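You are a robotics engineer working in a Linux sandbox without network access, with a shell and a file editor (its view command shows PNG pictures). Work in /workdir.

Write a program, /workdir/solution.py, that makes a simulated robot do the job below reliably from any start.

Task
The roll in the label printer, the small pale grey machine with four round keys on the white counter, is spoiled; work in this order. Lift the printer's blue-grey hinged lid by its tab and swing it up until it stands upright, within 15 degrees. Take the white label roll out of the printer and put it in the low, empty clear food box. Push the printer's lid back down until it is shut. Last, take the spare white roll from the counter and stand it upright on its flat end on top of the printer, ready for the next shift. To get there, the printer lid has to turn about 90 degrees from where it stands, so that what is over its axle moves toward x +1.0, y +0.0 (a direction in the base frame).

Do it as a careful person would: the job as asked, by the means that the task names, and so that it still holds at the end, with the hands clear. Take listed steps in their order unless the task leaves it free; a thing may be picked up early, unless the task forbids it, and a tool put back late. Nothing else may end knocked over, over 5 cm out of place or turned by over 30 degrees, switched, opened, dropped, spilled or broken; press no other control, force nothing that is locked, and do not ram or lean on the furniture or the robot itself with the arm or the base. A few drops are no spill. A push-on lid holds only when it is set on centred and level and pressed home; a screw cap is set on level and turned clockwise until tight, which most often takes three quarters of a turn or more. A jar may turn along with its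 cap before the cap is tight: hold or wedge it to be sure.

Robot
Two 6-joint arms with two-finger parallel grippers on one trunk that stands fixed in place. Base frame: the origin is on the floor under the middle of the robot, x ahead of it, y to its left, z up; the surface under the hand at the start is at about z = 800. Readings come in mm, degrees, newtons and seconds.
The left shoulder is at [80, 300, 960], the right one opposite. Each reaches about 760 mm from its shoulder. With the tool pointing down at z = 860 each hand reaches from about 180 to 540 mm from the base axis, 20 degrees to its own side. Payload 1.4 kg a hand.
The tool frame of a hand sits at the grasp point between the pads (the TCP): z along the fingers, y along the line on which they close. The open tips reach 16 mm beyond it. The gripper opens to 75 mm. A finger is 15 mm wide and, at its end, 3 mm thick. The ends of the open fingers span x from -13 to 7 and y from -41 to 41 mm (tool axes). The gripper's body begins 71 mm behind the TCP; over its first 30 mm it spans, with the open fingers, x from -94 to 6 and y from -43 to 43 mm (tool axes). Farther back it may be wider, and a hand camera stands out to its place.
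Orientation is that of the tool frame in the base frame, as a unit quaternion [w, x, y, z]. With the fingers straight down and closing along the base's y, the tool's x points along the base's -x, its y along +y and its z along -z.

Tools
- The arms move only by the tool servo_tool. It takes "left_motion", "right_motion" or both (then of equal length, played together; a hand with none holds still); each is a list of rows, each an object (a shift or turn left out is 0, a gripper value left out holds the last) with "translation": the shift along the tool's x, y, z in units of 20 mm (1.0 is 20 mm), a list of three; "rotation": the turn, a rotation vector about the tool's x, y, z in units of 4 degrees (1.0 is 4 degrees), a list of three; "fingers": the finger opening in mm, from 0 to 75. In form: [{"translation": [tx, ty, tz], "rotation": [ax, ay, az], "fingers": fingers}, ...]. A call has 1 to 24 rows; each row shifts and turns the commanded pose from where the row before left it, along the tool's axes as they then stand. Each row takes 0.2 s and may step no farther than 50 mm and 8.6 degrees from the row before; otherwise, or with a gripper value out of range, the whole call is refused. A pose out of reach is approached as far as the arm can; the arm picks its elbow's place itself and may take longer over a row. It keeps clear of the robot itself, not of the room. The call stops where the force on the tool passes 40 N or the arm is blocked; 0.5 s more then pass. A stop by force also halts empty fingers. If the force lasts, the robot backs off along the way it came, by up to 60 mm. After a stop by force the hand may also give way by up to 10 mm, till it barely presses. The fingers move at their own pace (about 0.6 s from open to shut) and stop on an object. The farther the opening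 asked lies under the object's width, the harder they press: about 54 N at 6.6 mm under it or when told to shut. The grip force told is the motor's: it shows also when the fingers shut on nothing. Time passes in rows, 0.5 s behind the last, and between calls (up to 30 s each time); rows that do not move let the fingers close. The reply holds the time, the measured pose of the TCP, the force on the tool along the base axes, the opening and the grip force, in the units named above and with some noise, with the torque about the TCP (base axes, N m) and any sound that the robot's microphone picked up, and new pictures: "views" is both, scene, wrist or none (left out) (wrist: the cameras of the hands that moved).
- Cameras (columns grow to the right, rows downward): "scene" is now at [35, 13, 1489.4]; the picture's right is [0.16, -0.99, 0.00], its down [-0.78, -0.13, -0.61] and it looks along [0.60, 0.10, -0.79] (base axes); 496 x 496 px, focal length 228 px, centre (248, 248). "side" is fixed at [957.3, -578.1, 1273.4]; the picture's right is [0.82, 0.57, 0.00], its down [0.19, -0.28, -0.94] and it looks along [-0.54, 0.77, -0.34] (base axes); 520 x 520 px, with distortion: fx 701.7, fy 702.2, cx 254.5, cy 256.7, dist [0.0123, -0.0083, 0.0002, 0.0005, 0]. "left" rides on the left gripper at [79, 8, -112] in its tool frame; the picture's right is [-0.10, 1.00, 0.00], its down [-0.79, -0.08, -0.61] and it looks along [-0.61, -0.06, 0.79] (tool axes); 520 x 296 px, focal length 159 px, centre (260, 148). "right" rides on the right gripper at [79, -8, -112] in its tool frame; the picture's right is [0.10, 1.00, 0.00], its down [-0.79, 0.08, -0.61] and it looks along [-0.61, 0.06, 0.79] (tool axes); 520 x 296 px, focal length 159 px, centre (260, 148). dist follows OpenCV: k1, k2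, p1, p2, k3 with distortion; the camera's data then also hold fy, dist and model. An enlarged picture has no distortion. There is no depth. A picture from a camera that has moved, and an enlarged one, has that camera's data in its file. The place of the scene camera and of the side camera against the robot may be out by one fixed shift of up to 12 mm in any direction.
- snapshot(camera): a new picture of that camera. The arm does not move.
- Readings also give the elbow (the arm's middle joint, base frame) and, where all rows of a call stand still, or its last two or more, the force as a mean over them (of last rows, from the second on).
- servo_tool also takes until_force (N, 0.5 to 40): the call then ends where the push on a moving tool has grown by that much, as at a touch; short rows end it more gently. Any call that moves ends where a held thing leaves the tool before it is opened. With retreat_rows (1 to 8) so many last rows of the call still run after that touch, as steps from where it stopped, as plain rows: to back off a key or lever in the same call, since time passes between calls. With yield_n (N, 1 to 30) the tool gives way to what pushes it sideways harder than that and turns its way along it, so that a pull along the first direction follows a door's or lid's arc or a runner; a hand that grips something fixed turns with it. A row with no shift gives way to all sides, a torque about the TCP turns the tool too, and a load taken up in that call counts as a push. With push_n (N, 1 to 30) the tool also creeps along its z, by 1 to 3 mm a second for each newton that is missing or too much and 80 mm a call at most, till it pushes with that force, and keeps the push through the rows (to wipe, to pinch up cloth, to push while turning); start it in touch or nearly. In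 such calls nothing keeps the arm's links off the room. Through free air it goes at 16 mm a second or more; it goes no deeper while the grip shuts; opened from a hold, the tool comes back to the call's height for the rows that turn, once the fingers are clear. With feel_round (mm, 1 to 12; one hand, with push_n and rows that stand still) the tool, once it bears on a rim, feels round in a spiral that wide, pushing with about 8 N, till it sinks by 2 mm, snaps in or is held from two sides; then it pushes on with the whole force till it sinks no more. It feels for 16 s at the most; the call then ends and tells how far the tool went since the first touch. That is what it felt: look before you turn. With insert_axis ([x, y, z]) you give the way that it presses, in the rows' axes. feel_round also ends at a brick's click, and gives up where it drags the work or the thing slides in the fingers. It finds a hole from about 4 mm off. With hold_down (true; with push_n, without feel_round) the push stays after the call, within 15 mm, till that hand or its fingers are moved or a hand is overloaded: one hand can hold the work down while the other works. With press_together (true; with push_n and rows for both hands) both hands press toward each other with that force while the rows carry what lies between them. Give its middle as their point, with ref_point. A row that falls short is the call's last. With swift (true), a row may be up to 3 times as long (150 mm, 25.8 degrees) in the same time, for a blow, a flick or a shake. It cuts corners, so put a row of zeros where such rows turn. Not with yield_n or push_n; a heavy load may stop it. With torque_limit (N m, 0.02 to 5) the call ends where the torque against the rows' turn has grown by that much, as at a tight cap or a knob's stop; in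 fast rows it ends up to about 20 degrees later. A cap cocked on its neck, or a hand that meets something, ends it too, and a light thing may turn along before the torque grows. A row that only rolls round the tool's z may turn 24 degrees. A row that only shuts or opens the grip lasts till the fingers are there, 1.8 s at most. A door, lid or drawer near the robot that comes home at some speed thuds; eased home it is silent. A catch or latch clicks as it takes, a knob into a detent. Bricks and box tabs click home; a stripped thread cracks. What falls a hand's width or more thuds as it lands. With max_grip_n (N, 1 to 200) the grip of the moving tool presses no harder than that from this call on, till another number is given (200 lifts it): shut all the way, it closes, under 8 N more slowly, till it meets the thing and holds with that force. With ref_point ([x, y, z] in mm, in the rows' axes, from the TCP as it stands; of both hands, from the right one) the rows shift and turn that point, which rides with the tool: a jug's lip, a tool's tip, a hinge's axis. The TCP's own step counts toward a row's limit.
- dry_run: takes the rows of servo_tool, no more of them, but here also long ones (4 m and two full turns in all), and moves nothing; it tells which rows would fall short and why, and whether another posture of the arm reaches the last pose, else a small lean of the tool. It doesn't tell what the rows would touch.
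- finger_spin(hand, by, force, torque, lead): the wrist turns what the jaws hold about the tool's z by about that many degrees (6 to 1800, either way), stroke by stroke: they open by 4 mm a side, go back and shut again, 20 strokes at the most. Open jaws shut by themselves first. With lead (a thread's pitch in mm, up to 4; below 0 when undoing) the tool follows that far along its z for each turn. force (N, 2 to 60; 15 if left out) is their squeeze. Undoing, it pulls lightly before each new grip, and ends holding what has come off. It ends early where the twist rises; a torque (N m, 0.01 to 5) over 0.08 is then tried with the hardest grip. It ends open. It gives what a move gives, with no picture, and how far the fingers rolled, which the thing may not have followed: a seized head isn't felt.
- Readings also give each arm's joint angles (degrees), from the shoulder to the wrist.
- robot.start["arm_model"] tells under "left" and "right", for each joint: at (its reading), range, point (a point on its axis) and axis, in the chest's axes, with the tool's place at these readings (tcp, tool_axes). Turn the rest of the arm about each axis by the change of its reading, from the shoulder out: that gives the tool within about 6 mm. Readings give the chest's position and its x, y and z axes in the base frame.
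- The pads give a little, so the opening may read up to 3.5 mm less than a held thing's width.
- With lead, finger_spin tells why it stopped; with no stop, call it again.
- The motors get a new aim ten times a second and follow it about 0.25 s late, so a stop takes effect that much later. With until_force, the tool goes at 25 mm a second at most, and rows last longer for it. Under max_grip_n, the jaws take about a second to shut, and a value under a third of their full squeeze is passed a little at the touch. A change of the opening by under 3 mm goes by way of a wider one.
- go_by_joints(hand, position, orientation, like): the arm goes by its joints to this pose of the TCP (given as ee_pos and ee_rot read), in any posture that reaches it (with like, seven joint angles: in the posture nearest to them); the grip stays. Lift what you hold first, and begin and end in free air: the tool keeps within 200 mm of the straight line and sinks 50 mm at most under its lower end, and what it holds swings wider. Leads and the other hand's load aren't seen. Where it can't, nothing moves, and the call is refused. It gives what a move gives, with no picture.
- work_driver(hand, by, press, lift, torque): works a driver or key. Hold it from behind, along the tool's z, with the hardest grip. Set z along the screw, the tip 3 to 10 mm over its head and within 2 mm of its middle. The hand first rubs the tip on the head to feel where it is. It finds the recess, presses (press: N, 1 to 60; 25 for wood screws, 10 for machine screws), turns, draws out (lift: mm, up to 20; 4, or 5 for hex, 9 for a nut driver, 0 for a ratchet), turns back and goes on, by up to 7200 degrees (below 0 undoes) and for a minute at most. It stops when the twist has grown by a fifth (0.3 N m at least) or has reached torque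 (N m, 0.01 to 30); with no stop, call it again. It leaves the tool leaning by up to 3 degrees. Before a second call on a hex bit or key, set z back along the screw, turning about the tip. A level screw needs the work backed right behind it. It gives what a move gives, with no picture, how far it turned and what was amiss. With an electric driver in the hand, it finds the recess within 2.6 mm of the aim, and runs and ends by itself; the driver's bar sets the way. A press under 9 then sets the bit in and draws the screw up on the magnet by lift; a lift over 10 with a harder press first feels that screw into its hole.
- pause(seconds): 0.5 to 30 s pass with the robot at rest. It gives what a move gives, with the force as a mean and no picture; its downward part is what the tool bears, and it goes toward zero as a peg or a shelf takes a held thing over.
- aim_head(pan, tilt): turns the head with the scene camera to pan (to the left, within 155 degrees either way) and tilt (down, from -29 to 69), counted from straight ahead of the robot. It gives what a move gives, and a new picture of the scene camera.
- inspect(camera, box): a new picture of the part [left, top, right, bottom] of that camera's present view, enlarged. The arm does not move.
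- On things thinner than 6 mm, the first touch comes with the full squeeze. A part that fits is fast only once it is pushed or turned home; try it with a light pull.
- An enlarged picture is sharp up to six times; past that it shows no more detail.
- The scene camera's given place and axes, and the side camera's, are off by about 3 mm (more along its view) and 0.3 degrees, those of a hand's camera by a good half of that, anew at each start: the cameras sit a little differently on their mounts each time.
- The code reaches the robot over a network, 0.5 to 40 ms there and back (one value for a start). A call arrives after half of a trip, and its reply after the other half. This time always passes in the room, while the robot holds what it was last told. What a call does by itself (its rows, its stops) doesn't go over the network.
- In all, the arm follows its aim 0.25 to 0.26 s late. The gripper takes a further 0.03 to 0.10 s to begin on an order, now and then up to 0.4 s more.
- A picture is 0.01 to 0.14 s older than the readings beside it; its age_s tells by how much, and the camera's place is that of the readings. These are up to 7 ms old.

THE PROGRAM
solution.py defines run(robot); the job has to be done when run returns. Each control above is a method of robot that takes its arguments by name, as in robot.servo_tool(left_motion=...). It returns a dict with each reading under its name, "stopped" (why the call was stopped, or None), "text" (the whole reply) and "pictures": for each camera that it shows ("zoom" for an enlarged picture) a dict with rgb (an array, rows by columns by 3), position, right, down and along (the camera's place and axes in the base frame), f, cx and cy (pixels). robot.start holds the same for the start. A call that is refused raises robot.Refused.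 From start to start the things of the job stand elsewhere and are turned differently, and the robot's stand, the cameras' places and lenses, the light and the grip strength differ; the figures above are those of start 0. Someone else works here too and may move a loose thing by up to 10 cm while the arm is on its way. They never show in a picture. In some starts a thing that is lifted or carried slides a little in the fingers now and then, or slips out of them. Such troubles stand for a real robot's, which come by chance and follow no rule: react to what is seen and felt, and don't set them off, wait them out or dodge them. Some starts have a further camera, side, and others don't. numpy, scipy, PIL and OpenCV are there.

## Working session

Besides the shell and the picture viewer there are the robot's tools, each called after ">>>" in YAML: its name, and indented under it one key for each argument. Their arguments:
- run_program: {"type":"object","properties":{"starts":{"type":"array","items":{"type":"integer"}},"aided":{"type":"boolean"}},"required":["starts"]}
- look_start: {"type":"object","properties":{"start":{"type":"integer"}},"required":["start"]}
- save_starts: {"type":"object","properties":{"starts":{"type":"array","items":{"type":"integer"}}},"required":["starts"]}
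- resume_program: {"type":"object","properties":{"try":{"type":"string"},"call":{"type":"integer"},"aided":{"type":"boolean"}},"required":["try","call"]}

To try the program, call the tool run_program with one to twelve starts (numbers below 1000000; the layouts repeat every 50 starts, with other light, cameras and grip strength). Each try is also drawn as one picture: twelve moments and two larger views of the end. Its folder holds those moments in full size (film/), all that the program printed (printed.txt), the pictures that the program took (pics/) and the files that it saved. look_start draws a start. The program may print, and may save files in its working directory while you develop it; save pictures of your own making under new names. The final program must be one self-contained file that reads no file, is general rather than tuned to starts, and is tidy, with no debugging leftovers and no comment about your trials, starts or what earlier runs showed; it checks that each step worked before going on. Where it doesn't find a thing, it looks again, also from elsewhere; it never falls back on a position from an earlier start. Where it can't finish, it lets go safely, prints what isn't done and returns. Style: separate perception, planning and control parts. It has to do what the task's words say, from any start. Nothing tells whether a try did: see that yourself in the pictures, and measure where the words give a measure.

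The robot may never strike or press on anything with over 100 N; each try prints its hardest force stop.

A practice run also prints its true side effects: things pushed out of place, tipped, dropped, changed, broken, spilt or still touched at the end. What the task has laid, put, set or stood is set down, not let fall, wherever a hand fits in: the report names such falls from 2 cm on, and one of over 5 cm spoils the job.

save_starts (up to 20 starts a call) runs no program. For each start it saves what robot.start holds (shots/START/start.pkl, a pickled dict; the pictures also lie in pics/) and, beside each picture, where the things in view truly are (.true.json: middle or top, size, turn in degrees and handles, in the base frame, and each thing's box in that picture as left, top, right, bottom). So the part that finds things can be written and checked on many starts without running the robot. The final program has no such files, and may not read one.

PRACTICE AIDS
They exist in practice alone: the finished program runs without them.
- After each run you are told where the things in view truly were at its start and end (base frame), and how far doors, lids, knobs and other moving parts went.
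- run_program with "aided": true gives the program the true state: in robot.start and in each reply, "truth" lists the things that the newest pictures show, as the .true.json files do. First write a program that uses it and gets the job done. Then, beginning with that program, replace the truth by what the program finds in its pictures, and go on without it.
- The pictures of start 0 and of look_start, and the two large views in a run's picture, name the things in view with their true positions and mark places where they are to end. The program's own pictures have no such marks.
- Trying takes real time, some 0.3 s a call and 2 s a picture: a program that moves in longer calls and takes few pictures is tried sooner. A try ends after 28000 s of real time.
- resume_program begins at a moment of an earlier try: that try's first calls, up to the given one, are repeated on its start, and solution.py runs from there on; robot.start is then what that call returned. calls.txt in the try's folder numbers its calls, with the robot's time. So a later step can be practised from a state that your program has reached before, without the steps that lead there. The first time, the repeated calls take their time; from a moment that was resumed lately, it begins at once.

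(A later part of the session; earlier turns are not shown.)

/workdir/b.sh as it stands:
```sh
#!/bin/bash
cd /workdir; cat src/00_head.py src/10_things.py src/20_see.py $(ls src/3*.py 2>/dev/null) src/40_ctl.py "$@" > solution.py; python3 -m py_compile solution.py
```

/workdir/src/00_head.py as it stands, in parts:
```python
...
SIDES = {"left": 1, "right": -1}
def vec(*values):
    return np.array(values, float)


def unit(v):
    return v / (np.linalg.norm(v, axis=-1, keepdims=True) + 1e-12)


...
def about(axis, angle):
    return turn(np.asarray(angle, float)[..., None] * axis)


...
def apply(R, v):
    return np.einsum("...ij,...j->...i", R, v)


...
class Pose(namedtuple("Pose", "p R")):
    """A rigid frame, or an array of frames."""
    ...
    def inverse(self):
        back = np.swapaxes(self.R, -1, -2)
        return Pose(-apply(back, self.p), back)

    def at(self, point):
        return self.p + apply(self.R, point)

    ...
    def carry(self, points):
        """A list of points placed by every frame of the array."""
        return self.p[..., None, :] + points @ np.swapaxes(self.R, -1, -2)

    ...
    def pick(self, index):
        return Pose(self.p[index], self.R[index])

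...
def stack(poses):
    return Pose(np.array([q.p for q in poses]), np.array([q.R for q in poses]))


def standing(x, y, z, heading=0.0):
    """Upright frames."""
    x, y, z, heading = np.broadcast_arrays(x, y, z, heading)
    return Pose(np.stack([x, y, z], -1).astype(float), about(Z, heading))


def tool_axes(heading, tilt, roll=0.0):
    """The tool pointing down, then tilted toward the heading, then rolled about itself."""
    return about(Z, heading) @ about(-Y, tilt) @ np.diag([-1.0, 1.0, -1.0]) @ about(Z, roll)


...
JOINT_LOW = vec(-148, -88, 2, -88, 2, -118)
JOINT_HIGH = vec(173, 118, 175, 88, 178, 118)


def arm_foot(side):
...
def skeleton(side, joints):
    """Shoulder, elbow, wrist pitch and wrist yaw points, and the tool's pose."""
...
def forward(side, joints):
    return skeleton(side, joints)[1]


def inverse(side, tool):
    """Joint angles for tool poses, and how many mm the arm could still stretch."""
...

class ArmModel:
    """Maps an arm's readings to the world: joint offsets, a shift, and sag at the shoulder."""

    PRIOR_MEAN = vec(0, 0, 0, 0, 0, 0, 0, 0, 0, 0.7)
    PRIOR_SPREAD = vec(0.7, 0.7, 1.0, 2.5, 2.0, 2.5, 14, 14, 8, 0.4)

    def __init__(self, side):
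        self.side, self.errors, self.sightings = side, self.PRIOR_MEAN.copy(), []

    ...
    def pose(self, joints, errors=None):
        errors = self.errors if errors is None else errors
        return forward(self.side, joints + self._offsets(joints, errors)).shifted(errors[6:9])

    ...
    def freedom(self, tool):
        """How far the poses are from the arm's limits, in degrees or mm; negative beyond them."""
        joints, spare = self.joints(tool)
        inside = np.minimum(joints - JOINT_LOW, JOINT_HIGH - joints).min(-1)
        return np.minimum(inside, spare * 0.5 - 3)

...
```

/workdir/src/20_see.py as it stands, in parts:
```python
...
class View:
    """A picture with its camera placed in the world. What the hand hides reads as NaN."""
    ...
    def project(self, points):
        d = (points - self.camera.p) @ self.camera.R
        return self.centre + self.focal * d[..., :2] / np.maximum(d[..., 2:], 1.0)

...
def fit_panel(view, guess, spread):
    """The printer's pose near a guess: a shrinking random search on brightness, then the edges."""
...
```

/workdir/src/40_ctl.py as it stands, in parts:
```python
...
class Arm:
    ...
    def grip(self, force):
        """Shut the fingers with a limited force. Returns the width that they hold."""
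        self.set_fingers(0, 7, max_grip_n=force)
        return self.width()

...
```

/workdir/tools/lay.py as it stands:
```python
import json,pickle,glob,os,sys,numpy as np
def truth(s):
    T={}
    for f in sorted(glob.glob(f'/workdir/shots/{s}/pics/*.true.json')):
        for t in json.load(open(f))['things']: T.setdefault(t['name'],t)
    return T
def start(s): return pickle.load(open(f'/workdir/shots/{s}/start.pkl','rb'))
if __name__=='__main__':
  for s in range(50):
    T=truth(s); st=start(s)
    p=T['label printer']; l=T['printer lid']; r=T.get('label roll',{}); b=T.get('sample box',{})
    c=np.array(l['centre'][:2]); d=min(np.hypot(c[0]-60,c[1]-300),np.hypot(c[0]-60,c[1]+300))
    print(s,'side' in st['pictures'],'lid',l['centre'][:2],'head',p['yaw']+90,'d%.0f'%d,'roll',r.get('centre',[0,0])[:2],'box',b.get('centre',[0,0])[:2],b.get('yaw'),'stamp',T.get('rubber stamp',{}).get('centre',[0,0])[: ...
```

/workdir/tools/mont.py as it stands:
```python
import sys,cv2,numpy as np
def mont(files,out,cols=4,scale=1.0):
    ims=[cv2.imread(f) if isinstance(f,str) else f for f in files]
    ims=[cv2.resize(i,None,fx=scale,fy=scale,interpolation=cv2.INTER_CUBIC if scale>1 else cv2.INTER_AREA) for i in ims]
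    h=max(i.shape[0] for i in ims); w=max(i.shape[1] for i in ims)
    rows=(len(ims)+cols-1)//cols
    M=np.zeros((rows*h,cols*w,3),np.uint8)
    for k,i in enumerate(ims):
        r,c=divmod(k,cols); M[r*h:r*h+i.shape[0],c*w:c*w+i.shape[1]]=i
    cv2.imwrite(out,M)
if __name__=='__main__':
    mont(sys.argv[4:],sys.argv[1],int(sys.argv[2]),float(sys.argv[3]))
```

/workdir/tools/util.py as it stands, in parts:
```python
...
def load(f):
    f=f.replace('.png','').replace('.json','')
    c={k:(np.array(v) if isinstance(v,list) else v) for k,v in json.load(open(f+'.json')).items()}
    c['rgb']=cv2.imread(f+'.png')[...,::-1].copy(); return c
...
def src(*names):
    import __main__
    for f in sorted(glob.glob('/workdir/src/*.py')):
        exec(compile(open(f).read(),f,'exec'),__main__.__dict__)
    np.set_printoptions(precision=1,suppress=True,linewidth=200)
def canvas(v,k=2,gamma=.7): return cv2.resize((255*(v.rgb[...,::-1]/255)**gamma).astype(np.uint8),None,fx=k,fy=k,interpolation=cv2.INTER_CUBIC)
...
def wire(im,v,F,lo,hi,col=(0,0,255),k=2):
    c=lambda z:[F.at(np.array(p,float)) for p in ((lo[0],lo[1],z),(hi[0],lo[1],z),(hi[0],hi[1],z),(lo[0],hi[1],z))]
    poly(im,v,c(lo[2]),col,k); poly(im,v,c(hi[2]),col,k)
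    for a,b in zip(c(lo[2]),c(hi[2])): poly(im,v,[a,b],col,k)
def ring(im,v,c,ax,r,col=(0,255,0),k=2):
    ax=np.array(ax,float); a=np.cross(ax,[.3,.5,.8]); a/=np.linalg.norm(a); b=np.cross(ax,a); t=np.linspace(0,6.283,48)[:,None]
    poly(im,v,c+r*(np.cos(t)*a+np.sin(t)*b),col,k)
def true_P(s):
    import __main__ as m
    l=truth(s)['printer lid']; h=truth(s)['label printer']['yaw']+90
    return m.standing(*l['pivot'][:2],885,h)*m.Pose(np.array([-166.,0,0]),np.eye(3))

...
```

View /workdir/view/a.png

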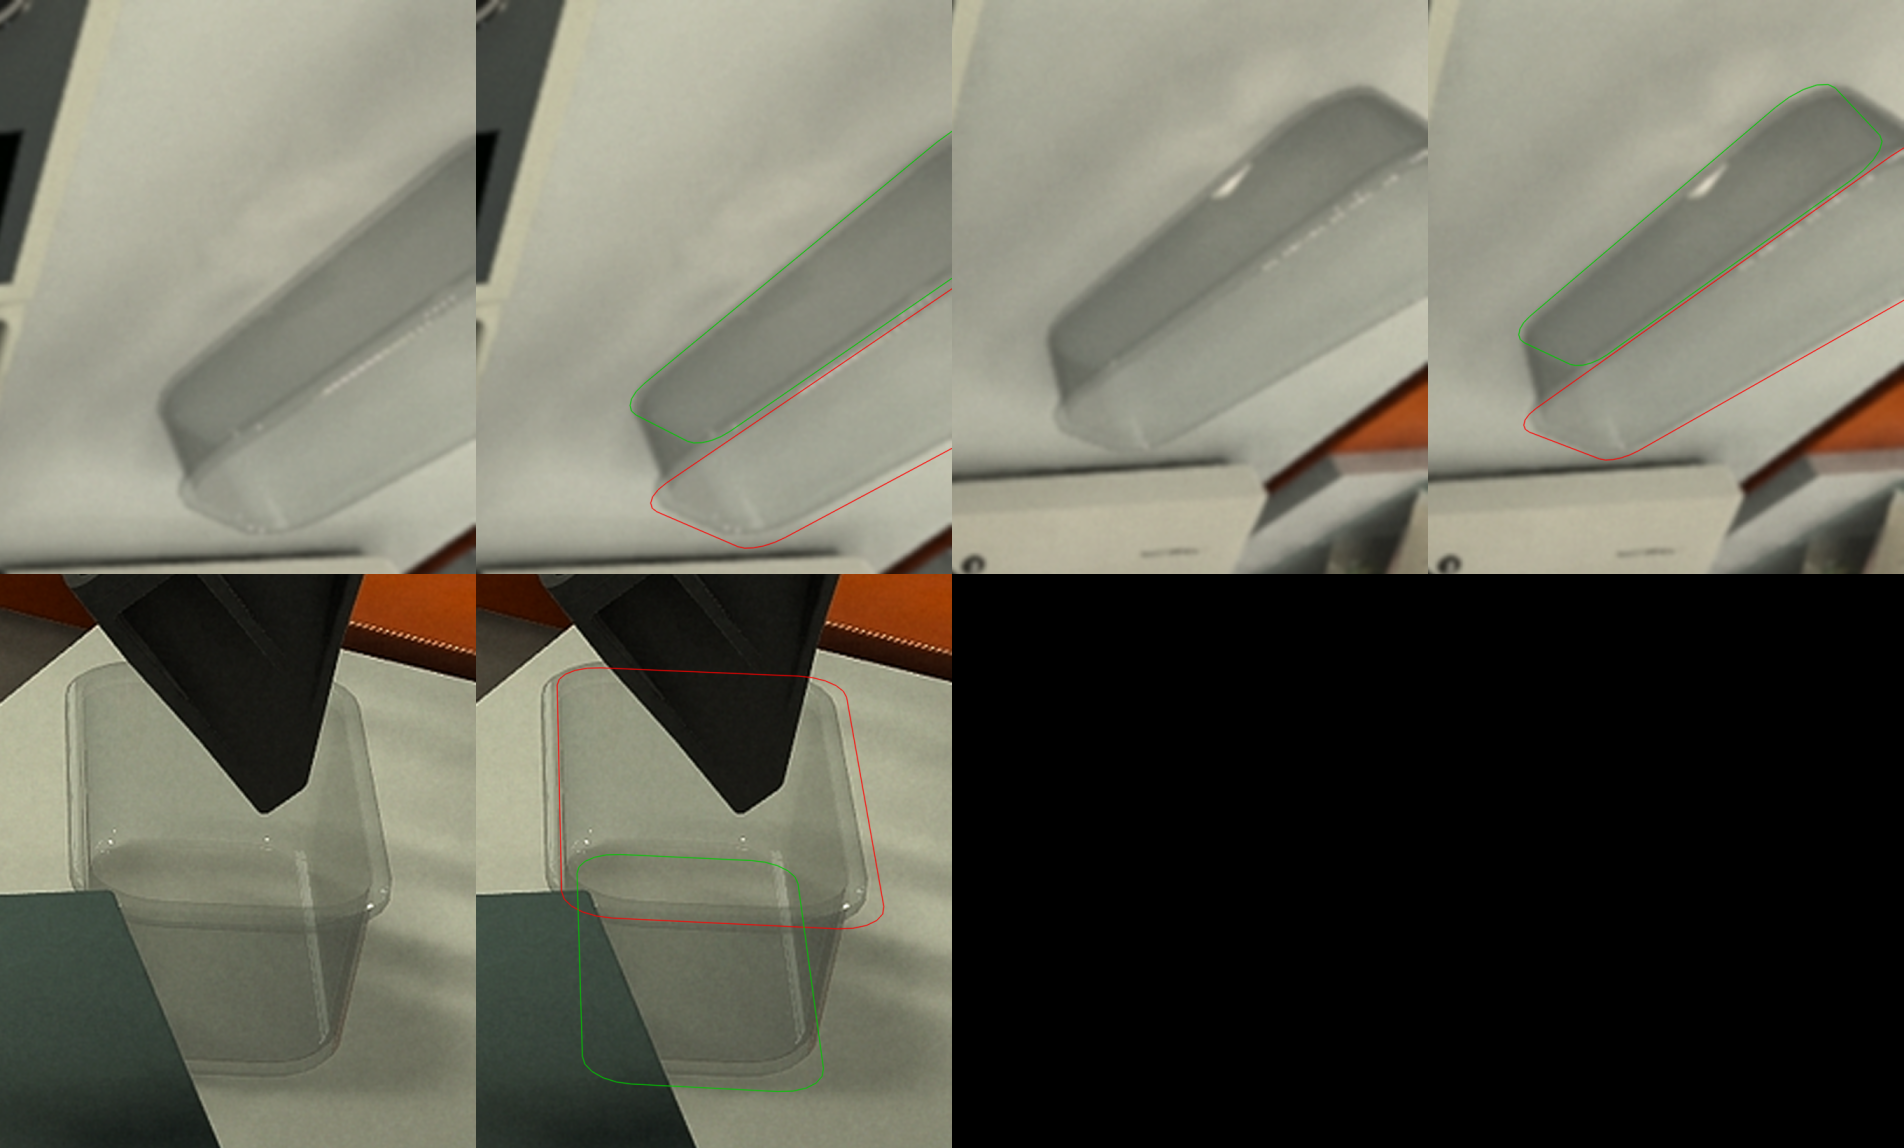

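```bash
cd /workdir; python3 - <<'E'
import re
p='src/00_head.py'; s=open(p).read()
s=s.replace('''JOINT_HIGH = vec(173, 118, 175, 88, 178, 118)
''','''JOINT_HIGH = vec(173, 118, 175, 88, 178, 118)
LEAST_ELBOW = 19.0
''')
s=s.replace('''class ArmModel:''','''def within_reach(side, tool):
    """The pose itself, or one near it that the arm can take."""
    joints = inverse(side, tool)[0]
    lack = max(0.0, LEAST_ELBOW - joints[2])
    return forward(side, np.clip(joints + lack * vec(0, -0.5, 1, -0.5, 0, 0), JOINT_LOW, JOINT_HIGH))


class ArmModel:''')
s=s.replace("return np.minimum(inside, spare * 0.5 - 3)","return np.minimum(inside, spare * 0.5 - 1)")
open(p,'w').write(s)
E
cat > src/10_things.py <<'E'
# ======================================================================================
# The things of the job
# ======================================================================================

COUNTER = 800.0

# The printer's frame: origin in the middle of its key panel, x toward the hinge, z up.
PANEL_HEIGHT = COUNTER + 85.0
HINGE = vec(166, 0, 3)
HALF_WIDTH = 85.0
FRONT, BAY_START, OUTLET_FRONT = -56.0, 55.0, -80.0
PANEL = (-49.1, 48.4, 78.0)                 # the dark plate: from x, to x, half width
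DISPLAY = (12.6, 37.8, 5.3, 70.9)           # each window: from x, to x, from |y|, to |y|
KEY_X, KEY_YS, KEY_TOP = -17.0, (-56.25, -18.75, 18.75, 56.25), 3.3
KEY_RING = (8.1, 10.35)
BAY_WALL, BAY_SHELF = 5.5, -44.0
CRADLE = Pose(vec(110.5, 0, -46), about(X, -90.0))      # a roll's frame has z along its axis

# The lid's frame: origin on the hinge, axes as the printer's while the lid is shut.
LID_LENGTH, LID_UNDER, LID_TOP = 110.0, -3.0, 1.0
TAB_X, TAB_HALF_THICK, TAB_HALF_WIDTH, TAB_TOP = -104.0, 4.0, 25.0, 20.0
UPRIGHT = 90.0

ROLL_RADIUS, ROLL_LENGTH, CORE_RADIUS = 27.0, 58.0, 8.0

# The box's frame: origin in the middle of its foot, x along its length. Half length, half width, height.
BOX_RIM, BOX_MOUTH, BOX_FOOT = vec(81, 45, 60), vec(76, 40, 60), vec(69, 34, 2)
BOX_CORNER = 19.0

# The hand, in the tool's frame.
OPEN = 75.0
HAND_CAMERA = vec(79, 0, -112)
FINGER_OUTLINE = [(6.5, 14, 3), (-7, 14, 3), (-20, 0, 4.5), (-33, -15, 6), (-50, -34, 14), (-80, -52, 22),
                  (-96, -57, 25), (-96, -68, 25), (6.5, -68, 25), (6.5, -54, 24), (6.5, -15, 6)]  # x, z, thickness


def lid_frame(printer, angle):
    angle = np.asarray(angle, float)
    return printer * Pose(HINGE + 0 * angle[..., None], about(Y, angle))


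E
cat > src/30_plan.py <<'E'
# ======================================================================================
# Planning
# ======================================================================================

WORLD = Pose(np.zeros(3), np.eye(3))


# ---- What is in the way ----

class Solid(namedtuple("Solid", "frame low high comfort rounding drum", defaults=(0.0, False))):
    """A block, or a drum about z, and the distance that the hand likes to keep from it."""

    def distance(self, points):
        """Signed distances of points, given as rows of x, y and z."""
        back = np.swapaxes(self.frame.R, -1, -2).astype(np.float32)
        x, y, z = np.moveaxis(back @ (points - self.frame.p[..., None].astype(np.float32)), -2, 0)
        local = (np.sqrt(x * x + y * y), 0.0, z) if self.drum else (x, y, z)
        a, b, c = (np.maximum(float(lo) - v, v - float(hi)) for v, lo, hi in zip(local, self.low, self.high))
        outside = np.sqrt(np.maximum(a, 0) ** 2 + np.maximum(b, 0) ** 2 + np.maximum(c, 0) ** 2)
        return outside + np.minimum(np.maximum(np.maximum(a, b), c), 0) - self.rounding


def counter_solid(comfort=8):
    return Solid(WORLD, (-1000, -2000, 0), (2000, 2000, COUNTER), comfort)


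def printer_solids(printer):
    """The keys, the front block with its outlet, and the walls and shelves of the bay."""
    back, side, foot = HINGE[0], HALF_WIDTH, COUNTER - PANEL_HEIGHT - 30
    blocks = [((KEY_X - 11, -68, -20), (KEY_X + 11, 68, KEY_TOP), 12),
              ((FRONT, -side, foot), (BAY_START + BAY_WALL, side, 0), 6),
              ((OUTLET_FRONT, -45, foot), (FRONT, 45, -25), 8),
              ((back - BAY_WALL, -side, foot), (back, side, 0), 6),
              ((BAY_START, side - BAY_WALL, foot), (back, side, 0), 6),
              ((BAY_START, -side, foot), (back, BAY_WALL - side, 0), 6),
              ((BAY_START, -side, foot), (back, side, BAY_SHELF), 4)]
    return [Solid(printer, *block) for block in blocks]


def lid_solids(printer, angle, comfort=10):
    """The lid's plate and its tab."""
    lid = lid_frame(printer, angle)
    return [Solid(lid, (-LID_LENGTH, -HALF_WIDTH, LID_UNDER), (0, HALF_WIDTH, LID_TOP), comfort),
            Solid(lid, (TAB_X - TAB_HALF_THICK, -TAB_HALF_WIDTH, 0),
                  (TAB_X + TAB_HALF_THICK, TAB_HALF_WIDTH, TAB_TOP), comfort)]


def box_solids(box, comfort=7):
    """The four leaning walls."""
    walls = []
    for heading in (0, 90, 180, 270):
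        across, along = (0, 1) if heading % 180 == 0 else (1, 0)
        lean = math.degrees(math.atan2(BOX_MOUTH[across] - BOX_FOOT[across], BOX_MOUTH[2]))
        frame = box * standing(0, 0, 0, heading) * Pose(BOX_FOOT[across] * X, about(Y, lean))
        walls.append(Solid(frame, (0, -BOX_RIM[along], -20), (5, BOX_RIM[along], BOX_RIM[2] + 1), comfort))
    return walls


def roll_solid(roll, comfort=10):
    return Solid(roll, (-99, -99, -ROLL_LENGTH / 2), (ROLL_RADIUS, 99, ROLL_LENGTH / 2), comfort, drum=True)


def arm_solids(model, tool):
    """The other arm, with its tool at a pose."""
    joints = skeleton(model.side, model.joints(tool)[0])[0] + model.errors[6:9]
    solids = [Solid(tool, (-96, -55, -90), (7, 55, -50), 25), Solid(tool, (-60, -42, -50), (7, 42, -10), 25),
              Solid(tool, (-44, 0, -190), (-44, 0, -90), 25, 32), Solid(tool, (0, 0, -128), (87, 0, -128), 25, 20)]
    for start, end in zip(joints[1:], joints[2:]):
        link = Pose(start, Rotation.align_vectors(end - start, Z)[0].as_matrix())
        solids.append(Solid(link, (0, 0, 0), (0, 0, np.linalg.norm(end - start)), 30, 50))
    return solids


# ---- The shape of the hand and of what it holds ----

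def finger_points():
    """Points on the finger at the +y side when shut: the edges of both faces, and the inner face."""
    corners = np.array(FINGER_OUTLINE[-2:] + FINGER_OUTLINE[:-4], float)
    points = [(x, 0, z) for z in range(-50, 10, 10) for x in range(-4, z - 10, -14)]
    for gap, share in ((6, 0), (11, 1)):
        for a, b in zip(corners, corners[1:]):
            steps = np.linspace(0, 1, math.ceil(np.linalg.norm(b - a) / gap), endpoint=False)
            points += [(x, share * thick, z) for x, z, thick in a + steps[:, None] * (b - a)]
    return np.array(points)


FINGER_POINTS = finger_points()
HAND_BALLS = np.array(
    [(x, y, -78, 16) for x in (-84, -58, -32, -6) for y in (-32, -11, 11, 32)]
    + [(-44, 0, z, 32) for z in (-105, -135, -165)] + [(x, 0, -131, 10) for x in (5, 30, 55)]
    + [(87, y, -123, 17) for y in (-8, 8)], float)
ROLL_POINTS = np.array([(ROLL_RADIUS * math.cos(a), ROLL_RADIUS * math.sin(a), z * ROLL_LENGTH / 2)
                        for a in np.radians(np.arange(0, 360, 22.5)) for z in (-1, 0, 1)])

# A stretch of motion: tool poses (samples by steps), the fingers' opening, what to keep clear of,
# and the frame of a held roll in the tool.
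Leg = namedtuple("Leg", "poses opening solids held", defaults=(None,))
Plan = namedtuple("Plan", "values legs strain cost")


def lack(room, comfort):
    """0 where there is comfortable room, 1 where there is none, and more beyond that."""
    return np.maximum(0, 1 - room / comfort)


def reach_strain(model, leg):
    return lack(model.freedom(leg.poses), 8)


def contact_strain(model, leg):
    poses = leg.poses
    fingers = FINGER_POINTS + np.reshape(leg.opening, (-1, 1, 1, 1)) / 2 * Y
    elbow, wrist, hand = np.moveaxis(skeleton(model.side, model.joints(poses)[0])[0][..., 1:, :], -2, 0)
    links = np.stack([hand, wrist, 0.75 * wrist + 0.25 * elbow, 0.5 * (wrist + elbow)], -2) + model.errors[6:9]
    parts = [(poses.carry(fingers), 0), (poses.carry(fingers * vec(1, -1, 1)), 0),
             (poses.carry(HAND_BALLS[:, :3]), HAND_BALLS[:, 3]), (links, vec(55, 45, 40, 40))]
    if leg.held is not None:
        parts.append(((poses * leg.held).carry(ROLL_POINTS), 0))
    points = np.swapaxes(np.concatenate([p for p, _ in parts], -2), -1, -2).astype(np.float32, order="C")
    radii = np.concatenate([np.broadcast_to(r, p.shape[-2]) for p, r in parts]).astype(np.float32)
    return np.max([lack((solid.distance(points) - radii).min(-1), solid.comfort) for solid in leg.solids], 0)


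def search(model, propose, bounds, seed=0):
    """The values within bounds for which the proposed motion strains least.

    propose(*values) takes columns of samples and returns legs, further strains and a penalty.
    A plan can be carried out if its strain is under 1.
    """
    random, (low, high) = np.random.default_rng(seed), np.array(bounds, float).T

    def rate(samples, checks):
        legs, strains, penalty = propose(*samples.T[..., None])
        strains = list(strains) + [check(model, leg) for leg in legs for check in checks]
        worst = np.array([s.max(-1) for s in strains])
        cost = (worst ** 2).sum(0) + 5 * np.maximum(worst - 0.85, 0).sum(0) + penalty[:, 0]
        return cost + 0.3 * sum((s ** 2).mean(-1) for s in strains), worst.max(0), legs

    def fittest(samples, count, checks):
        costs = np.concatenate([rate(part, checks)[0] for part in np.array_split(samples, len(samples) // 300 + 1)])
        return samples[np.argsort(costs)[:count]]

    everything = (reach_strain, contact_strain)
    best = fittest(fittest(random.uniform(low, high, (9000, len(low))), 900, (reach_strain,)), 40, everything)
    for keep in (30, 24, 18, 14, 10, 8, 6, 1):
        first, second, third = best[random.integers(len(best), size=(3, 170))]
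        noise = random.normal(size=first.shape) * (high - low) * 0.15 ** random.uniform(1, 2.6, (170, 1))
        children = np.clip(first + random.uniform(0, 0.7, (170, 1)) * (second - third) + noise, low, high)
        best = fittest(np.concatenate([best, children]), keep, everything)
    cost, strain, legs = rate(best, everything)
    return Plan(best[0], [leg.poses.pick(0) for leg in legs], strain[0], cost[0])


def points_of(x, y, z):
    return np.stack(np.broadcast_arrays(x, y, z), -1).astype(float)


def holding(point, axes, in_tool=np.zeros(3)):
    """Tool poses with these axes that bring a point of the tool to a place."""
    place = point - apply(axes, in_tool)
    return Pose(place, np.broadcast_to(axes, place.shape + (3,)))


def drawn_back(pose, shift, shares=(1.0, 0.6, 0.3, 0.12, 0.0)):
    """A straight line that ends at the pose."""
    return holding(pose.p + shift * np.array(shares)[:, None], pose.R)


# ---- The lid ----

TAB_PINCH, TAB_IN_TOOL = vec(TAB_X - 1, 0, 15), vec(2, 0, 7.5)


def plan_lift(model, printer, around):
    """Pinch the tab by its ends and let it pivot between the pads. Legs: approach, swing."""
    shares = np.linspace(0, 1, 9)

    def propose(first_tilt, middle_tilt, last_tilt, angle):
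        angles = angle * shares
        tilts = (1 - shares) ** 2 * first_tilt + 2 * shares * (1 - shares) * middle_tilt + shares ** 2 * last_tilt
        swing = holding(lid_frame(printer, angles).at(TAB_PINCH), printer.R @ tool_axes(0.0, tilts), TAB_IN_TOOL)
        first = swing.pick((slice(None), [0]))
        approach = drawn_back(first, -45 * first.R[..., 2], (1.0, 0.5, 0.2))
        fixed = around + printer_solids(printer)
        legs = [Leg(approach, OPEN, fixed + lid_solids(printer, 0.0, 5)),
                Leg(swing, 2 * TAB_HALF_WIDTH, fixed + lid_solids(printer, angles, 1.5)[:1])]
        return legs, [], (UPRIGHT - angle) / 40 + ((first_tilt - 30) / 80) ** 2 + ((last_tilt - first_tilt) / 120) ** 2

    return search(model, propose, [(5, 58), (5, 70), (5, 80), (30, UPRIGHT)])


def plan_cage(model, printer, start, ends, around, at_start=()):
    """Take the lid's edge loosely between the fingers and swing it to an angle within ends, the
    nearer to the first of them the better. Legs: approach, swing, retreat."""
    shares, toward = np.linspace(0, 1, 7), -SIDES[model.side]

    def propose(angle, opening, radius, across, offset, *axes):
        angles = start + (angle - start) * shares
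        lid = lid_frame(printer, angles)
        R = tool_axes(*(a + (b - a) * shares for a, b in zip(axes[:3], axes[3:])))
        swing = holding(lid.at(points_of(-radius, across, offset)), R)
        in_lid = lid.inverse() * swing
        tips = [in_lid.at(points_of(0, sign * opening / 2, 11)) for sign in (1, -1)]
        inset = np.minimum(*(np.minimum(HALF_WIDTH - abs(t[..., 1]), LID_LENGTH + t[..., 0]) for t in tips))
        straddle = np.minimum(np.maximum(tips[0][..., 2], tips[1][..., 2]), -np.minimum(tips[0][..., 2], tips[1][..., 2]))
        outward = -apply(lid.R, unit(in_lid.R[..., 2] * vec(1, 1, 0)))
        ways = [drawn_back(swing.pick((slice(None), [k])), 55 * outward[:, [k]], (1.0, 0.6, 0.3, 0.0)) for k in (0, -1)]
        fixed = around + printer_solids(printer)
        legs = [Leg(ways[0], opening, fixed + lid_solids(printer, start, 9) + list(at_start)),
                Leg(swing, opening, fixed + lid_solids(printer, angles, 5)),
                Leg(ways[1], opening, fixed + lid_solids(printer, angle, 5))]
        penalty = abs(angle - ends[0]) / 30 + (opening / 90) ** 2 + (1 - radius / LID_LENGTH) ** 2
        return legs, [lack(inset - 4, 9), lack(straddle, 4)], penalty

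    axes = [sorted((-25 * toward, 100 * toward)), (5, 100), (-115, 115)]
    return search(model, propose, [sorted(ends), (24, 50), (55, 104), (-80, 80), (-12, 10)] + axes + axes)


E
cat > /tmp/t1.py <<'E'
exec(open('/workdir/tools/util.py').read()); src()
import time
print(len(FINGER_POINTS))
for s in range(int(sys.argv[1]),50,2):
    P=true_P(s); out=[]
    t=time.time()
    for side in SIDES:
        p=plan_lift(ArmModel(side),P,[counter_solid()])
        out.append('%s %s strain %.2f cost %.2f'%(side[0],np.round(p.values),p.strain,p.cost))
    print(s,' | '.join(out),'%.1fs'%(time.time()-t),flush=True)
E
export OMP_NUM_THREADS=1; (python3 /tmp/t1.py 0 > /tmp/o0 & python3 /tmp/t1.py 1 > /tmp/o1; wait); cat /tmp/o0 /tmp/o1 | sort -n
```

```text
0 l [38. 57. 56. 84.] strain 0.17 cost 0.20 | r [46. 68. 71. 69.] strain 0.16 cost 0.63 1.8s
1 l [50. 63. 73. 68.] strain 0.16 cost 0.69 | r [ 5.  5.  5. 30.] strain 7.18 cost 191.94 2.2s
2 l [47. 61. 67. 74.] strain 0.21 cost 0.51 | r [38. 39. 53. 88.] strain 0.16 cost 0.12 1.7s
3 l [38. 63. 56. 84.] strain 0.17 cost 0.22 | r [38. 52. 55. 85.] strain 0.15 cost 0.18 2.2s
4 l [37. 57. 53. 87.] strain 0.17 cost 0.13 | r [39. 57. 57. 83.] strain 0.15 cost 0.24 1.7s
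5 l [40. 63. 62. 79.] strain 0.17 cost 0.37 | r [39. 57. 57. 83.] strain 0.14 cost 0.24 2.2s
6 l [42. 67. 69. 71.] strain 0.12 cost 0.57 | r [58. 70. 77. 63.] strain 1.18 cost 7.14 1.8s
7 l [ 5.  5.  5. 30.] strain 3.13 cost 47.72 | r [35. 43. 48. 90.] strain 0.02 cost 0.02 2.2s
8 l [37. 41. 52. 89.] strain 0.18 cost 0.09 | r [36. 48. 54. 87.] strain 0.18 cost 0.14 2.1s
9 l [33. 55. 40. 90.] strain 0.01 cost 0.00 | r [38. 54. 55. 85.] strain 0.15 cost 0.19 2.2s
10 l [58. 70. 80. 58.] strain 1.73 cost 15.84 | r [38. 61. 53. 87.] strain 0.16 cost 0.13 2.1s
11 l [39. 57. 60. 80.] strain 0.14 cost 0.32 | r [40. 55. 64. 76.] strain 0.15 cost 0.44 2.3s
12 l [35. 64. 49. 90.] strain 0.10 cost 0.03 | r [33. 52. 40. 90.] strain 0.00 cost 0.01 2.2s
13 l [48. 56. 74. 66.] strain 0.16 cost 0.73 | r [58. 70. 80. 41.] strain 3.30 cost 50.76 2.3s
14 l [40. 59. 63. 77.] strain 0.17 cost 0.39 | r [40. 59. 63. 77.] strain 0.14 cost 0.40 2.1s
15 l [42. 65. 68. 72.] strain 0.14 cost 0.54 | r [43. 58. 68. 71.] strain 0.12 cost 0.55 2.1s
16 l [37. 44. 52. 89.] strain 0.16 cost 0.09 | r [34. 41. 43. 90.] strain 0.01 cost 0.01 2.3s
17 l [51. 64. 76. 64.] strain 0.13 cost 0.79 | r [41. 54. 66. 74.] strain 0.16 cost 0.49 2.1s
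18 l [37. 46. 54. 86.] strain 0.16 cost 0.15 | r [39. 51. 60. 80.] strain 0.16 cost 0.32 2.3s
19 l [40. 54. 63. 77.] strain 0.14 cost 0.40 | r [49. 70. 74. 68.] strain 3.44 cost 51.93 2.0s
20 l [37. 42. 51. 89.] strain 0.17 cost 0.07 | r [34. 70. 45. 90.] strain 0.00 cost 0.01 2.2s
21 l [38. 51. 55. 85.] strain 0.16 cost 0.18 | r [39. 65. 60. 80.] strain 0.14 cost 0.31 1.8s
22 l [38. 60. 56. 85.] strain 0.18 cost 0.20 | r [48. 64. 74. 65.] strain 0.10 cost 0.73 1.8s
23 l [40. 60. 60. 80.] strain 0.14 cost 0.31 | r [46. 67. 65. 75.] strain 0.17 cost 0.47 1.9s
24 l [20. 19. 35. 30.] strain 2.19 cost 25.37 | r [38. 54. 57. 83.] strain 0.15 cost 0.24 2.0s
25 l [39. 62. 59. 81.] strain 0.14 cost 0.28 | r [40. 64. 63. 77.] strain 0.16 cost 0.41 2.0s
26 l [37. 53. 55. 86.] strain 0.16 cost 0.16 | r [50. 64. 70. 71.] strain 0.19 cost 0.61 2.0s
27 l [40. 55. 61. 80.] strain 0.17 cost 0.34 | r [44. 63. 70. 69.] strain 0.12 cost 0.61 1.9s
28 l [38. 59. 53. 87.] strain 0.18 cost 0.13 | r [51. 66. 76. 63.] strain 0.08 cost 0.80 2.1s
29 l [34. 62. 43. 90.] strain 0.00 cost 0.01 | r [ 5.  5.  5. 30.] strain 7.68 cost 215.68 1.9s
30 l [43. 64. 65. 75.] strain 0.16 cost 0.47 | r [39. 42. 58. 82.] strain 0.15 cost 0.26 2.0s
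31 l [41. 61. 61. 79.] strain 0.14 cost 0.35 | r [58. 70. 74. 66.] strain 1.23 cost 4.98 1.8s
32 l [ 5.  5.  5. 30.] strain 5.00 cost 104.09 | r [50. 60. 74. 66.] strain 0.14 cost 0.73 2.2s
33 l [48. 62. 74. 65.] strain 0.14 cost 0.74 | r [45. 64. 69. 71.] strain 0.15 cost 0.58 1.7s
34 l [47. 70. 61. 79.] strain 1.72 cost 8.54 | r [35. 52. 46. 90.] strain 0.01 cost 0.01 2.2s
35 l [36. 62. 49. 90.] strain 0.10 cost 0.03 | r [35. 55. 45. 90.] strain 0.00 cost 0.01 1.7s
36 l [ 5.  5.  5. 90.] strain 7.81 cost 212.31 | r [33. 44. 37. 90.] strain 0.00 cost 0.00 2.2s
37 l [37. 41. 53. 88.] strain 0.16 cost 0.12 | r [40. 67. 63. 77.] strain 0.14 cost 0.41 1.7s
38 l [36. 46. 51. 89.] strain 0.15 cost 0.07 | r [39. 65. 61. 80.] strain 0.18 cost 0.34 2.2s
39 l [38. 48. 54. 87.] strain 0.17 cost 0.14 | r [39. 48. 60. 80.] strain 0.16 cost 0.31 1.8s
40 l [39. 62. 59. 82.] strain 0.16 cost 0.28 | r [38. 50. 52. 88.] strain 0.17 cost 0.10 2.2s
41 l [38. 54. 61. 79.] strain 0.16 cost 0.36 | r [39. 44. 54. 86.] strain 0.17 cost 0.16 1.7s
42 l [37. 59. 56. 85.] strain 0.17 cost 0.19 | r [40. 60. 61. 80.] strain 0.19 cost 0.35 2.2s
43 l [41. 66. 65. 75.] strain 0.16 cost 0.47 | r [39. 61. 58. 83.] strain 0.16 cost 0.25 2.0s
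44 l [38. 70. 59. 81.] strain 0.15 cost 0.30 | r [35. 36. 49. 30.] strain 2.33 cost 23.51 2.2s
45 l [39. 45. 59. 81.] strain 0.13 cost 0.28 | r [53. 63. 74. 67.] strain 0.16 cost 0.74 1.8s
46 l [33. 57. 39. 90.] strain 0.00 cost 0.00 | r [37. 64. 52. 88.] strain 0.14 cost 0.10 2.1s
47 l [46. 70. 72. 68.] strain 0.14 cost 0.66 | r [52. 70. 76. 64.] strain 0.13 cost 0.80 1.7s
48 l [32. 60. 37. 90.] strain 0.00 cost 0.00 | r [38. 50. 59. 81.] strain 0.15 cost 0.28 1.9s
49 l [36. 46. 49. 90.] strain 0.12 cost 0.03 | r [ 5.  5.  5. 30.] strain 4.14 cost 71.70 1.7s
76
76
```

```bash
cd /workdir; cat > /tmp/t2.py <<'E'
exec(open('/workdir/tools/util.py').read()); src()
import time
for s in range(int(sys.argv[1]),50,2):
    P=true_P(s); out=[]; M={k:ArmModel(k) for k in SIDES}
    t=time.time()
    L={k:plan_lift(M[k],P,[counter_solid()]) for k in SIDES}
    k=min(L,key=lambda k:L[k].cost); o='left' if k=='right' else 'right'; th=L[k].values[3]
    out.append('lift %s %.0f'%(k[0],th))
    if th<87:
        p=plan_cage(M[o],P,th,(92,92),[counter_solid()],arm_solids(M[k],L[k].legs[1].pick(-1)))
        out.append('help %s st %.2f'%(np.round(p.values[1:]).astype(int),p.strain))
    C={k:plan_cage(M[k],P,90,(10,35),[counter_solid()]) for k in SIDES}; k=min(C,key=lambda k:C[k].cost); p=C[k]
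    out.append('close %s %s st %.2f (%.2f)'%(k[0],np.round(p.values).astype(int),p.strain,max(c.strain for c in C.values())))
    print(s,' | '.join(out),'%.0fs'%(time.time()-t),flush=True)
E
cat > tools/par.sh <<'E'
#!/bin/bash
export OMP_NUM_THREADS=1 OPENBLAS_NUM_THREADS=1
f=$1; shift
(python3 $f 0 "$@" > /tmp/o0 2>&1 & python3 $f 1 "$@" > /tmp/o1 2>&1; wait); cat /tmp/o0 /tmp/o1 | sort -n -s -k1,1 | sed 's/  */ /g'
E
chmod +x tools/par.sh; tools/par.sh /tmp/t2.py
```

```text
0 lift l 84 | help [ 36 91 -70 3 87 86 -19 74 80 -10] st 0.00 | close r [ 16 44 92 -69 3 77 95 1 24 61 -67] st 0.00 (0.08) 6s
1 lift l 68 | help [ 27 93 -80 -2 5 70 -30 10 64 11] st 0.03 | close r [ 13 32 96 -67 0 7 57 -20 -20 72 -67] st 0.04 (0.04) 5s
2 lift r 88 | close l [ 13 34 94 63 4 -68 62 5 -13 67 71] st 0.00 (0.57) 5s
3 lift r 85 | help [ 34 90 77 -5 -80 74 11 -82 83 -13] st 0.01 | close l [ 18 42 89 61 1 -66 94 6 -20 54 70] st 0.01 (0.02) 5s
4 lift l 87 | close r [ 17 43 93 -61 5 87 83 12 58 73 -60] st 0.00 (0.00) 5s
5 lift r 83 | help [ 28 96 80 0 -73 60 9 -70 80 3] st 0.00 | close l [ 15 41 88 60 4 -68 80 9 -11 60 75] st 0.00 (0.13) 6s
6 lift l 71 | help [ 26 91 -80 -1 61 90 -12 46 87 -12] st 0.03 | close r [ 13 43 94 -46 7 58 77 -6 19 70 -66] st 0.00 (1.14) 5s
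7 lift r 90 | close l [ 14 35 95 56 0 -15 52 -15 21 70 65] st 0.01 (0.06) 4s
8 lift l 89 | close l [ 16 45 92 60 1 -69 94 12 -29 68 75] st 0.02 (0.03) 4s
9 lift l 90 | close l [ 15 40 90 61 1 -75 58 -5 -32 63 77] st 0.00 (0.10) 5s
10 lift r 87 | help [ 29 91 76 0 -80 96 6 -64 95 4] st 0.00 | close l [ 18 41 90 69 -2 -50 81 3 -63 74 57] st 0.01 (0.03) 7s
11 lift l 80 | help [ 33 86 -71 0 71 81 -13 65 89 -5] st 0.04 | close l [ 16 40 91 64 0 -80 98 -12 -42 64 74] st 0.03 (0.03) 6s
12 lift r 90 | close l [ 16 40 90 71 1 -82 83 14 -32 60 76] st 0.02 (0.02) 5s
13 lift l 66 | help [ 36 85 -66 1 58 89 -40 57 94 -17] st 0.00 | close r [ 17 45 95 -53 1 52 85 2 31 70 -49] st 0.08 (1.02) 6s
14 lift l 77 | help [ 33 89 -76 -2 72 85 -10 71 86 -15] st 0.01 | close l [ 15 40 91 56 3 -81 84 8 -16 49 78] st 0.00 (0.00) 7s
15 lift l 72 | help [ 34 90 -71 1 73 87 -19 63 88 -5] st 0.06 | close r [ 16 45 93 -64 3 67 93 -8 38 43 -75] st 0.03 (0.05) 7s
16 lift r 90 | close r [ 14 47 94 -63 9 78 66 5 16 70 -76] st 0.00 (0.08) 5s
17 lift r 74 | help [ 42 90 73 -3 -69 88 22 -69 97 16] st 0.14 | close l [ 20 43 83 69 -2 -61 88 2 -41 50 75] st 0.05 (0.05) 6s
18 lift l 86 | help [ 25 95 -80 -2 74 78 -10 78 74 7] st 0.02 | close l [ 16 47 92 60 1 -69 86 10 -2 42 85] st 0.00 (0.00) 7s
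19 lift l 77 | help [ 30 95 -76 -1 35 85 -12 33 86 2] st 0.00 | close r [ 16 34 93 -52 2 29 57 -8 -5 68 -76] st 0.00 (0.33) 7s
20 lift r 90 | close r [ 13 46 90 -72 9 79 58 -17 40 70 -63] st 0.11 (0.11) 5s
21 lift l 85 | help [ 38 91 -75 -7 79 80 -5 80 86 6] st 0.06 | close l [ 17 31 95 69 2 -81 74 12 3 67 89] st 0.10 (0.10) 7s
22 lift l 85 | help [ 40 66 -78 -12 79 82 -69 69 82 -66] st 1.07 | close l [ 14 41 94 50 4 -57 86 -4 22 56 84] st 0.00 (0.62) 7s
23 lift l 80 | help [ 32 88 -75 -4 57 71 -3 60 75 -6] st 0.00 | close r [ 15 39 91 -64 0 38 94 0 5 68 -66] st 0.01 (0.61) 7s
24 lift r 83 | help [ 28 98 80 1 -43 68 7 -27 55 11] st 0.10 | close l [ 15 37 89 60 1 -44 52 10 5 67 81] st 0.00 (0.11) 7s
25 lift l 81 | help [ 29 92 -80 -4 84 78 -6 77 81 -6] st 0.02 | close l [ 18 46 76 67 3 -67 66 9 -44 59 66] st 0.01 (0.07) 6s
26 lift l 86 | help [ 32 97 -79 -4 66 65 -9 57 65 -12] st 0.04 | close r [ 15 43 86 -66 2 66 94 8 10 64 -74] st 0.05 (0.06) 6s
27 lift l 80 | help [ 50 56 -61 -1 72 100 -7 65 93 2] st 0.27 | close l [ 13 36 97 64 3 -58 75 1 20 54 92] st 0.00 (0.49) 7s
28 lift l 87 | close l [ 13 43 92 61 5 -61 89 -1 -16 70 66] st 0.05 (0.64) 4s
29 lift l 90 | close r [ 16 33 93 -70 0 18 47 -20 36 77 -59] st 0.04 (0.09) 4s
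30 lift r 82 | help [ 31 92 72 2 -74 82 13 -64 62 1] st 0.05 | close l [ 15 38 89 67 0 -51 64 10 -13 63 65] st 0.00 (0.07) 5s
31 lift l 79 | help [ 27 97 -78 -3 56 67 -10 50 65 -6] st 0.05 | close r [ 19 39 95 -49 -5 46 72 -7 11 64 -64] st 0.01 (0.78) 6s
32 lift r 66 | help [ 32 88 76 1 -13 80 23 -22 48 -9] st 0.00 | close l [ 14 35 96 66 1 -19 42 18 14 75 62] st 0.03 (0.10) 6s
33 lift r 71 | help [ 48 92 66 -8 -70 99 17 -62 95 15] st 0.47 | close r [ 17 46 90 -75 3 59 87 -4 35 56 -64] st 0.04 (0.49) 6s
34 lift r 90 | close l [ 14 32 99 62 -2 -40 54 14 -11 72 70] st 0.16 (0.31) 4s
35 lift r 90 | close r [ 15 33 99 -61 -1 78 57 7 18 55 -69] st 0.00 (0.00) 5s
36 lift r 90 | close l [15 34 98 55 -1 -2 52 25 12 74 64] st 0.01 (0.16) 5s
37 lift l 88 | close l [ 13 49 93 56 7 -77 94 3 3 44 98] st 0.05 (0.12) 5s
38 lift l 89 | close r [ 17 33 97 -65 -1 61 66 -3 21 66 -84] st 0.00 (0.19) 5s
39 lift l 87 | help [ 38 87 -67 -3 85 92 -6 86 92 -11] st 0.03 | close l [ 21 41 87 64 -3 -72 79 14 -37 59 64] st 0.00 (0.13) 5s
40 lift r 88 | close r [ 16 36 94 -68 -1 72 73 5 42 58 -75] st 0.00 (0.11) 5s
41 lift r 86 | help [ 28 81 77 -2 -81 93 2 -78 94 -15] st 0.06 | close r [ 13 44 100 -57 6 71 71 2 30 70 -75] st 0.05 (0.05) 6s
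42 lift l 85 | help [ 31 83 -68 2 60 85 -15 61 68 -1] st 0.00 | close r [ 13 44 98 -57 6 57 63 10 -21 53 -86] st 0.07 (0.07) 6s
43 lift r 83 | help [ 28 97 80 1 -71 77 11 -68 56 13] st 0.12 | close l [ 17 43 92 61 0 -54 88 -1 -20 64 64] st 0.05 (0.19) 6s
44 lift l 81 | help [ 34 90 -76 -3 47 85 -15 34 47 3] st 0.02 | close r [ 18 35 93 -56 0 41 63 14 39 76 -62] st 0.00 (0.08) 7s
45 lift l 81 | help [ 29 95 -77 0 78 86 -20 71 95 11] st 0.08 | close r [ 15 36 89 -65 0 66 61 -20 20 70 -68] st 0.00 (0.03) 7s
46 lift l 90 | close l [ 14 30 98 78 -1 -78 62 2 -50 70 59] st 0.06 (0.06) 5s
47 lift l 68 | help [ 36 68 -69 -1 74 84 -18 53 95 2] st 0.00 | close r [ 20 38 92 -70 -2 59 88 -2 34 77 -53] st 0.05 (0.16) 7s
48 lift l 90 | close r [ 17 42 90 -51 1 84 69 -5 47 68 -77] st 0.00 (0.00) 5s
49 lift l 90 | close r [ 16 37 93 -64 -2 13 50 -12 -12 75 -51] st 0.00 (0.00) 5s
```

```bash
cd /workdir; cat > src/31_rolls.py <<'E'
# ---- The rolls ----

def end_grip(depth, forward, skew, twist):
    """A roll's frame in the tool when it is held by its flat ends, and how poor that hold is."""
    held = Pose(points_of(forward, 0, depth), about(X, skew) @ about(Z, twist) @ about(X, -90.0))
    return held, (depth / 45) ** 2 + (forward / 25) ** 2 + (skew / 18) ** 2 + (twist / 18) ** 2


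def side_grip(lean, along):
    """A roll's frame in the tool when it is held across its diameter, and how poor that hold is."""
    axes = about(Y, lean)
    return Pose(vec(-3, 0, -1) + along[..., None] * axes[..., 2], axes), (along / 40) ** 2


GRIPS = {end_grip: [(2, 25), (-8, 6), (-12, 12), (-12, 12)], side_grip: [(-60, 75), (-16, 16)]}


def pick_leg(roll, held, flip, spin, slant, around):
    """The way down to a roll, which is also the way up with it."""
    tool = roll * Pose(np.zeros(3), about(X, 180.0 * (flip > 0)) @ about(Z, spin)) * held.inverse()
    back = unit(Z - slant[..., None] * tool.R[..., 2])
    return Leg(drawn_back(tool, 65 * back), OPEN, around + [roll_solid(roll, 7)])


def plan_pick(model, roll, grip, around):
    def propose(flip, spin, slant, *hold):
        held, poorness = grip(*hold)
        return [pick_leg(roll, held, flip, spin, slant, around)], [], poorness

    return search(model, propose, [(-1, 1), (-180, 180), (0, 2)] + GRIPS[grip])
E
cat > /tmp/t3.py <<'E'
exec(open('/workdir/tools/util.py').read()); src()
import time
for s in range(int(sys.argv[1]),50,2):
    P=true_P(s); out=[]; M={k:ArmModel(k) for k in SIDES}
    A=[counter_solid()]+printer_solids(P)+lid_solids(P,90.)
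    for k in SIDES:
        for g in GRIPS:
            p=plan_pick(M[k],P*CRADLE,g,A); T=p.legs[0].pick(-1)
            out.append('%s %s t%.0f st %.2f c %.2f'%(k[0],np.round(p.values[3:]).astype(int),np.degrees(np.arccos(-T.R[2,2])),p.strain,p.cost) if p.strain<2.5 else k[0]+' -')
            if k=='left' and p.cost<.6: break
        if p.cost<.6: break
    print(s,' | '.join(out),flush=True)
E
tools/par.sh /tmp/t3.py
```

```text
0 l [22 4 0 0] t32 st 0.04 c 0.28
1 l [25 6 12 4] t39 st 1.14 c 4.68 | l - | r [25 -4 12 -3] t47 st 1.55 c 8.36 | r -
2 l [24 6 -5 0] t36 st 0.30 c 0.59
3 l [24 3 0 0] t33 st 0.00 c 0.29
4 l [22 4 -1 -1] t32 st 0.08 c 0.29
5 l [25 5 -3 0] t35 st 0.13 c 0.39
6 l [ 25 5 0 -11] t39 st 2.14 c 15.35 | l - | r [25 5 12 1] t40 st 1.24 c 7.72 | r -
7 l [25 -5 12 3] t12 st 1.05 c 3.03 | l - | r [23 2 -1 -1] t30 st 0.01 c 0.28 | r -
8 l [23 3 0 0] t30 st 0.07 c 0.27
9 l [23 3 1 0] t30 st 0.04 c 0.28
10 l - | l - | r [22 5 0 1] t33 st 0.00 c 0.29 | r -
11 l [24 2 -1 -1] t34 st 0.15 c 0.33
12 l [24 2 0 1] t31 st 0.01 c 0.28
13 l - | l - | r - | r -
14 l [25 6 -4 1] t36 st 0.30 c 0.54
15 l [25 5 -7 3] t39 st 0.95 c 3.39 | l - | r [25 6 11 4] t39 st 0.91 c 2.87 | r -
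16 l [22 4 0 0] t31 st 0.00 c 0.28
17 l - | l - | r [25 5 9 4] t38 st 0.75 c 1.51 | r -
18 l [23 3 0 1] t31 st 0.09 c 0.28
19 l [25 5 4 3] t38 st 0.45 c 0.73 | l - | r [25 3 10 9] t35 st 0.43 c 1.13 | r -
20 l [22 4 0 1] t32 st 0.13 c 0.29
21 l [22 4 0 0] t31 st 0.02 c 0.28
22 l [23 3 -1 -2] t31 st 0.01 c 0.29
23 l [24 2 0 0] t35 st 0.11 c 0.31
24 l [22 5 -1 -1] t31 st 0.10 c 0.29
25 l [23 5 0 1] t34 st 0.02 c 0.30
26 l [21 6 1 1] t31 st 0.04 c 0.28
27 l [25 4 -2 0] t35 st 0.14 c 0.36
28 l [23 3 -1 -1] t30 st 0.07 c 0.28
29 l [23 3 0 0] t30 st 0.09 c 0.28
30 l [25 5 -5 1] t37 st 0.34 c 0.60
31 l [24 2 0 2] t36 st 0.34 c 0.44
32 l [25 0 12 8] t18 st 1.10 c 4.15 | l - | r [ 25 2 -12 -3] t40 st 1.81 c 14.94 | r -
33 l - | l - | r [25 6 9 -1] t39 st 0.83 c 1.75 | r -
34 l [23 4 -2 -1] t34 st 0.04 c 0.32
35 l [23 3 0 0] t31 st 0.00 c 0.28
36 l [ 25 -6 -10 -3] t47 st 1.47 c 6.52 | l - | r [23 3 0 1] t31 st 0.06 c 0.28 | r -
37 l [23 3 0 1] t30 st 0.05 c 0.28
38 l [23 2 0 -1] t29 st 0.07 c 0.28
39 l [23 3 0 0] t30 st 0.03 c 0.28
40 l [24 3 -1 0] t33 st 0.00 c 0.32
41 l [23 2 -1 -1] t36 st 0.34 c 0.42
42 l [23 3 0 0] t31 st 0.00 c 0.28
43 l [25 4 -5 -1] t37 st 0.39 c 0.60
44 l [24 2 0 0] t34 st 0.05 c 0.30
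45 l [23 4 0 1] t34 st 0.08 c 0.29
46 l [22 4 0 0] t30 st 0.08 c 0.27
47 l [25 6 -3 9] t40 st 2.33 c 19.32 | l - | r - | r -
48 l [23 4 0 -1] t32 st 0.00 c 0.28
49 l [23 2 -1 -1] t30 st 0.07 c 0.28
```

```bash
cd /workdir; cat > /tmp/m.py <<'E'
exec(open('/workdir/tools/util.py').read()); src()
ims=[]
P=true_P(34)
v=View(load('runs/008_start34/pics/039_zoom'))
# correct the side camera on the panel
f=fit_panel(v,P,(8,8,6,.5,.5,1)); print(f.support,f.pose.p-P.p)
P2=f.pose if f.support>.3 else P
k=3.5; im=canvas(v,k,.5); raw=im.copy()
for y in (-29,29): ring(im,v,P2.at(vec(110.5,y,-46)),P.R[:,1],27,k=k)
wire(im,v,P2,(60.5,-79.5,0),(160.5,79.5,0),k=k); wire(im,v,P2,(60.5,31,-44),(160.5,79.5,-44),k=k); wire(im,v,P2,(138,-31,-60),(160.5,31,-60),(255,0,0),k=k)
ims=[raw[800:1600,300:1400],im[800:1600,300:1400]]
v=View(load('shots/49/pics/000_side')); P=true_P(49); u=v.project(P.at(vec(0,0,-30))).astype(int); k=4
im=canvas(v,k,.8); wire(im,v,P,(-56,-85,-85),(166,85,0),k=k); wire(im,v,P,(-80,-45,-85),(-56,45,-25),(255,0,0),k=k)
ims.append(im[max(0,u[1]*k-400):u[1]*k+400,max(0,u[0]*k-550):u[0]*k+550])
v=View(load('shots/32/pics/000_side')); P=true_P(32); u=v.project(P.at(vec(0,0,-30))).astype(int); k=4
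im=canvas(v,k,.8); wire(im,v,P,(-56,-85,-85),(166,85,0),k=k); wire(im,v,P,(-80,-45,-85),(-56,45,-25),(255,0,0),k=k)
ims.append(im[max(0,u[1]*k-400):u[1]*k+400,max(0,u[0]*k-550):u[0]*k+550])
mont(ims,'view/a.png',2,.7)
E
python3 /tmp/m.py
```

```text
0.8286951144094 [  7.4 -20.7  18.3]
```

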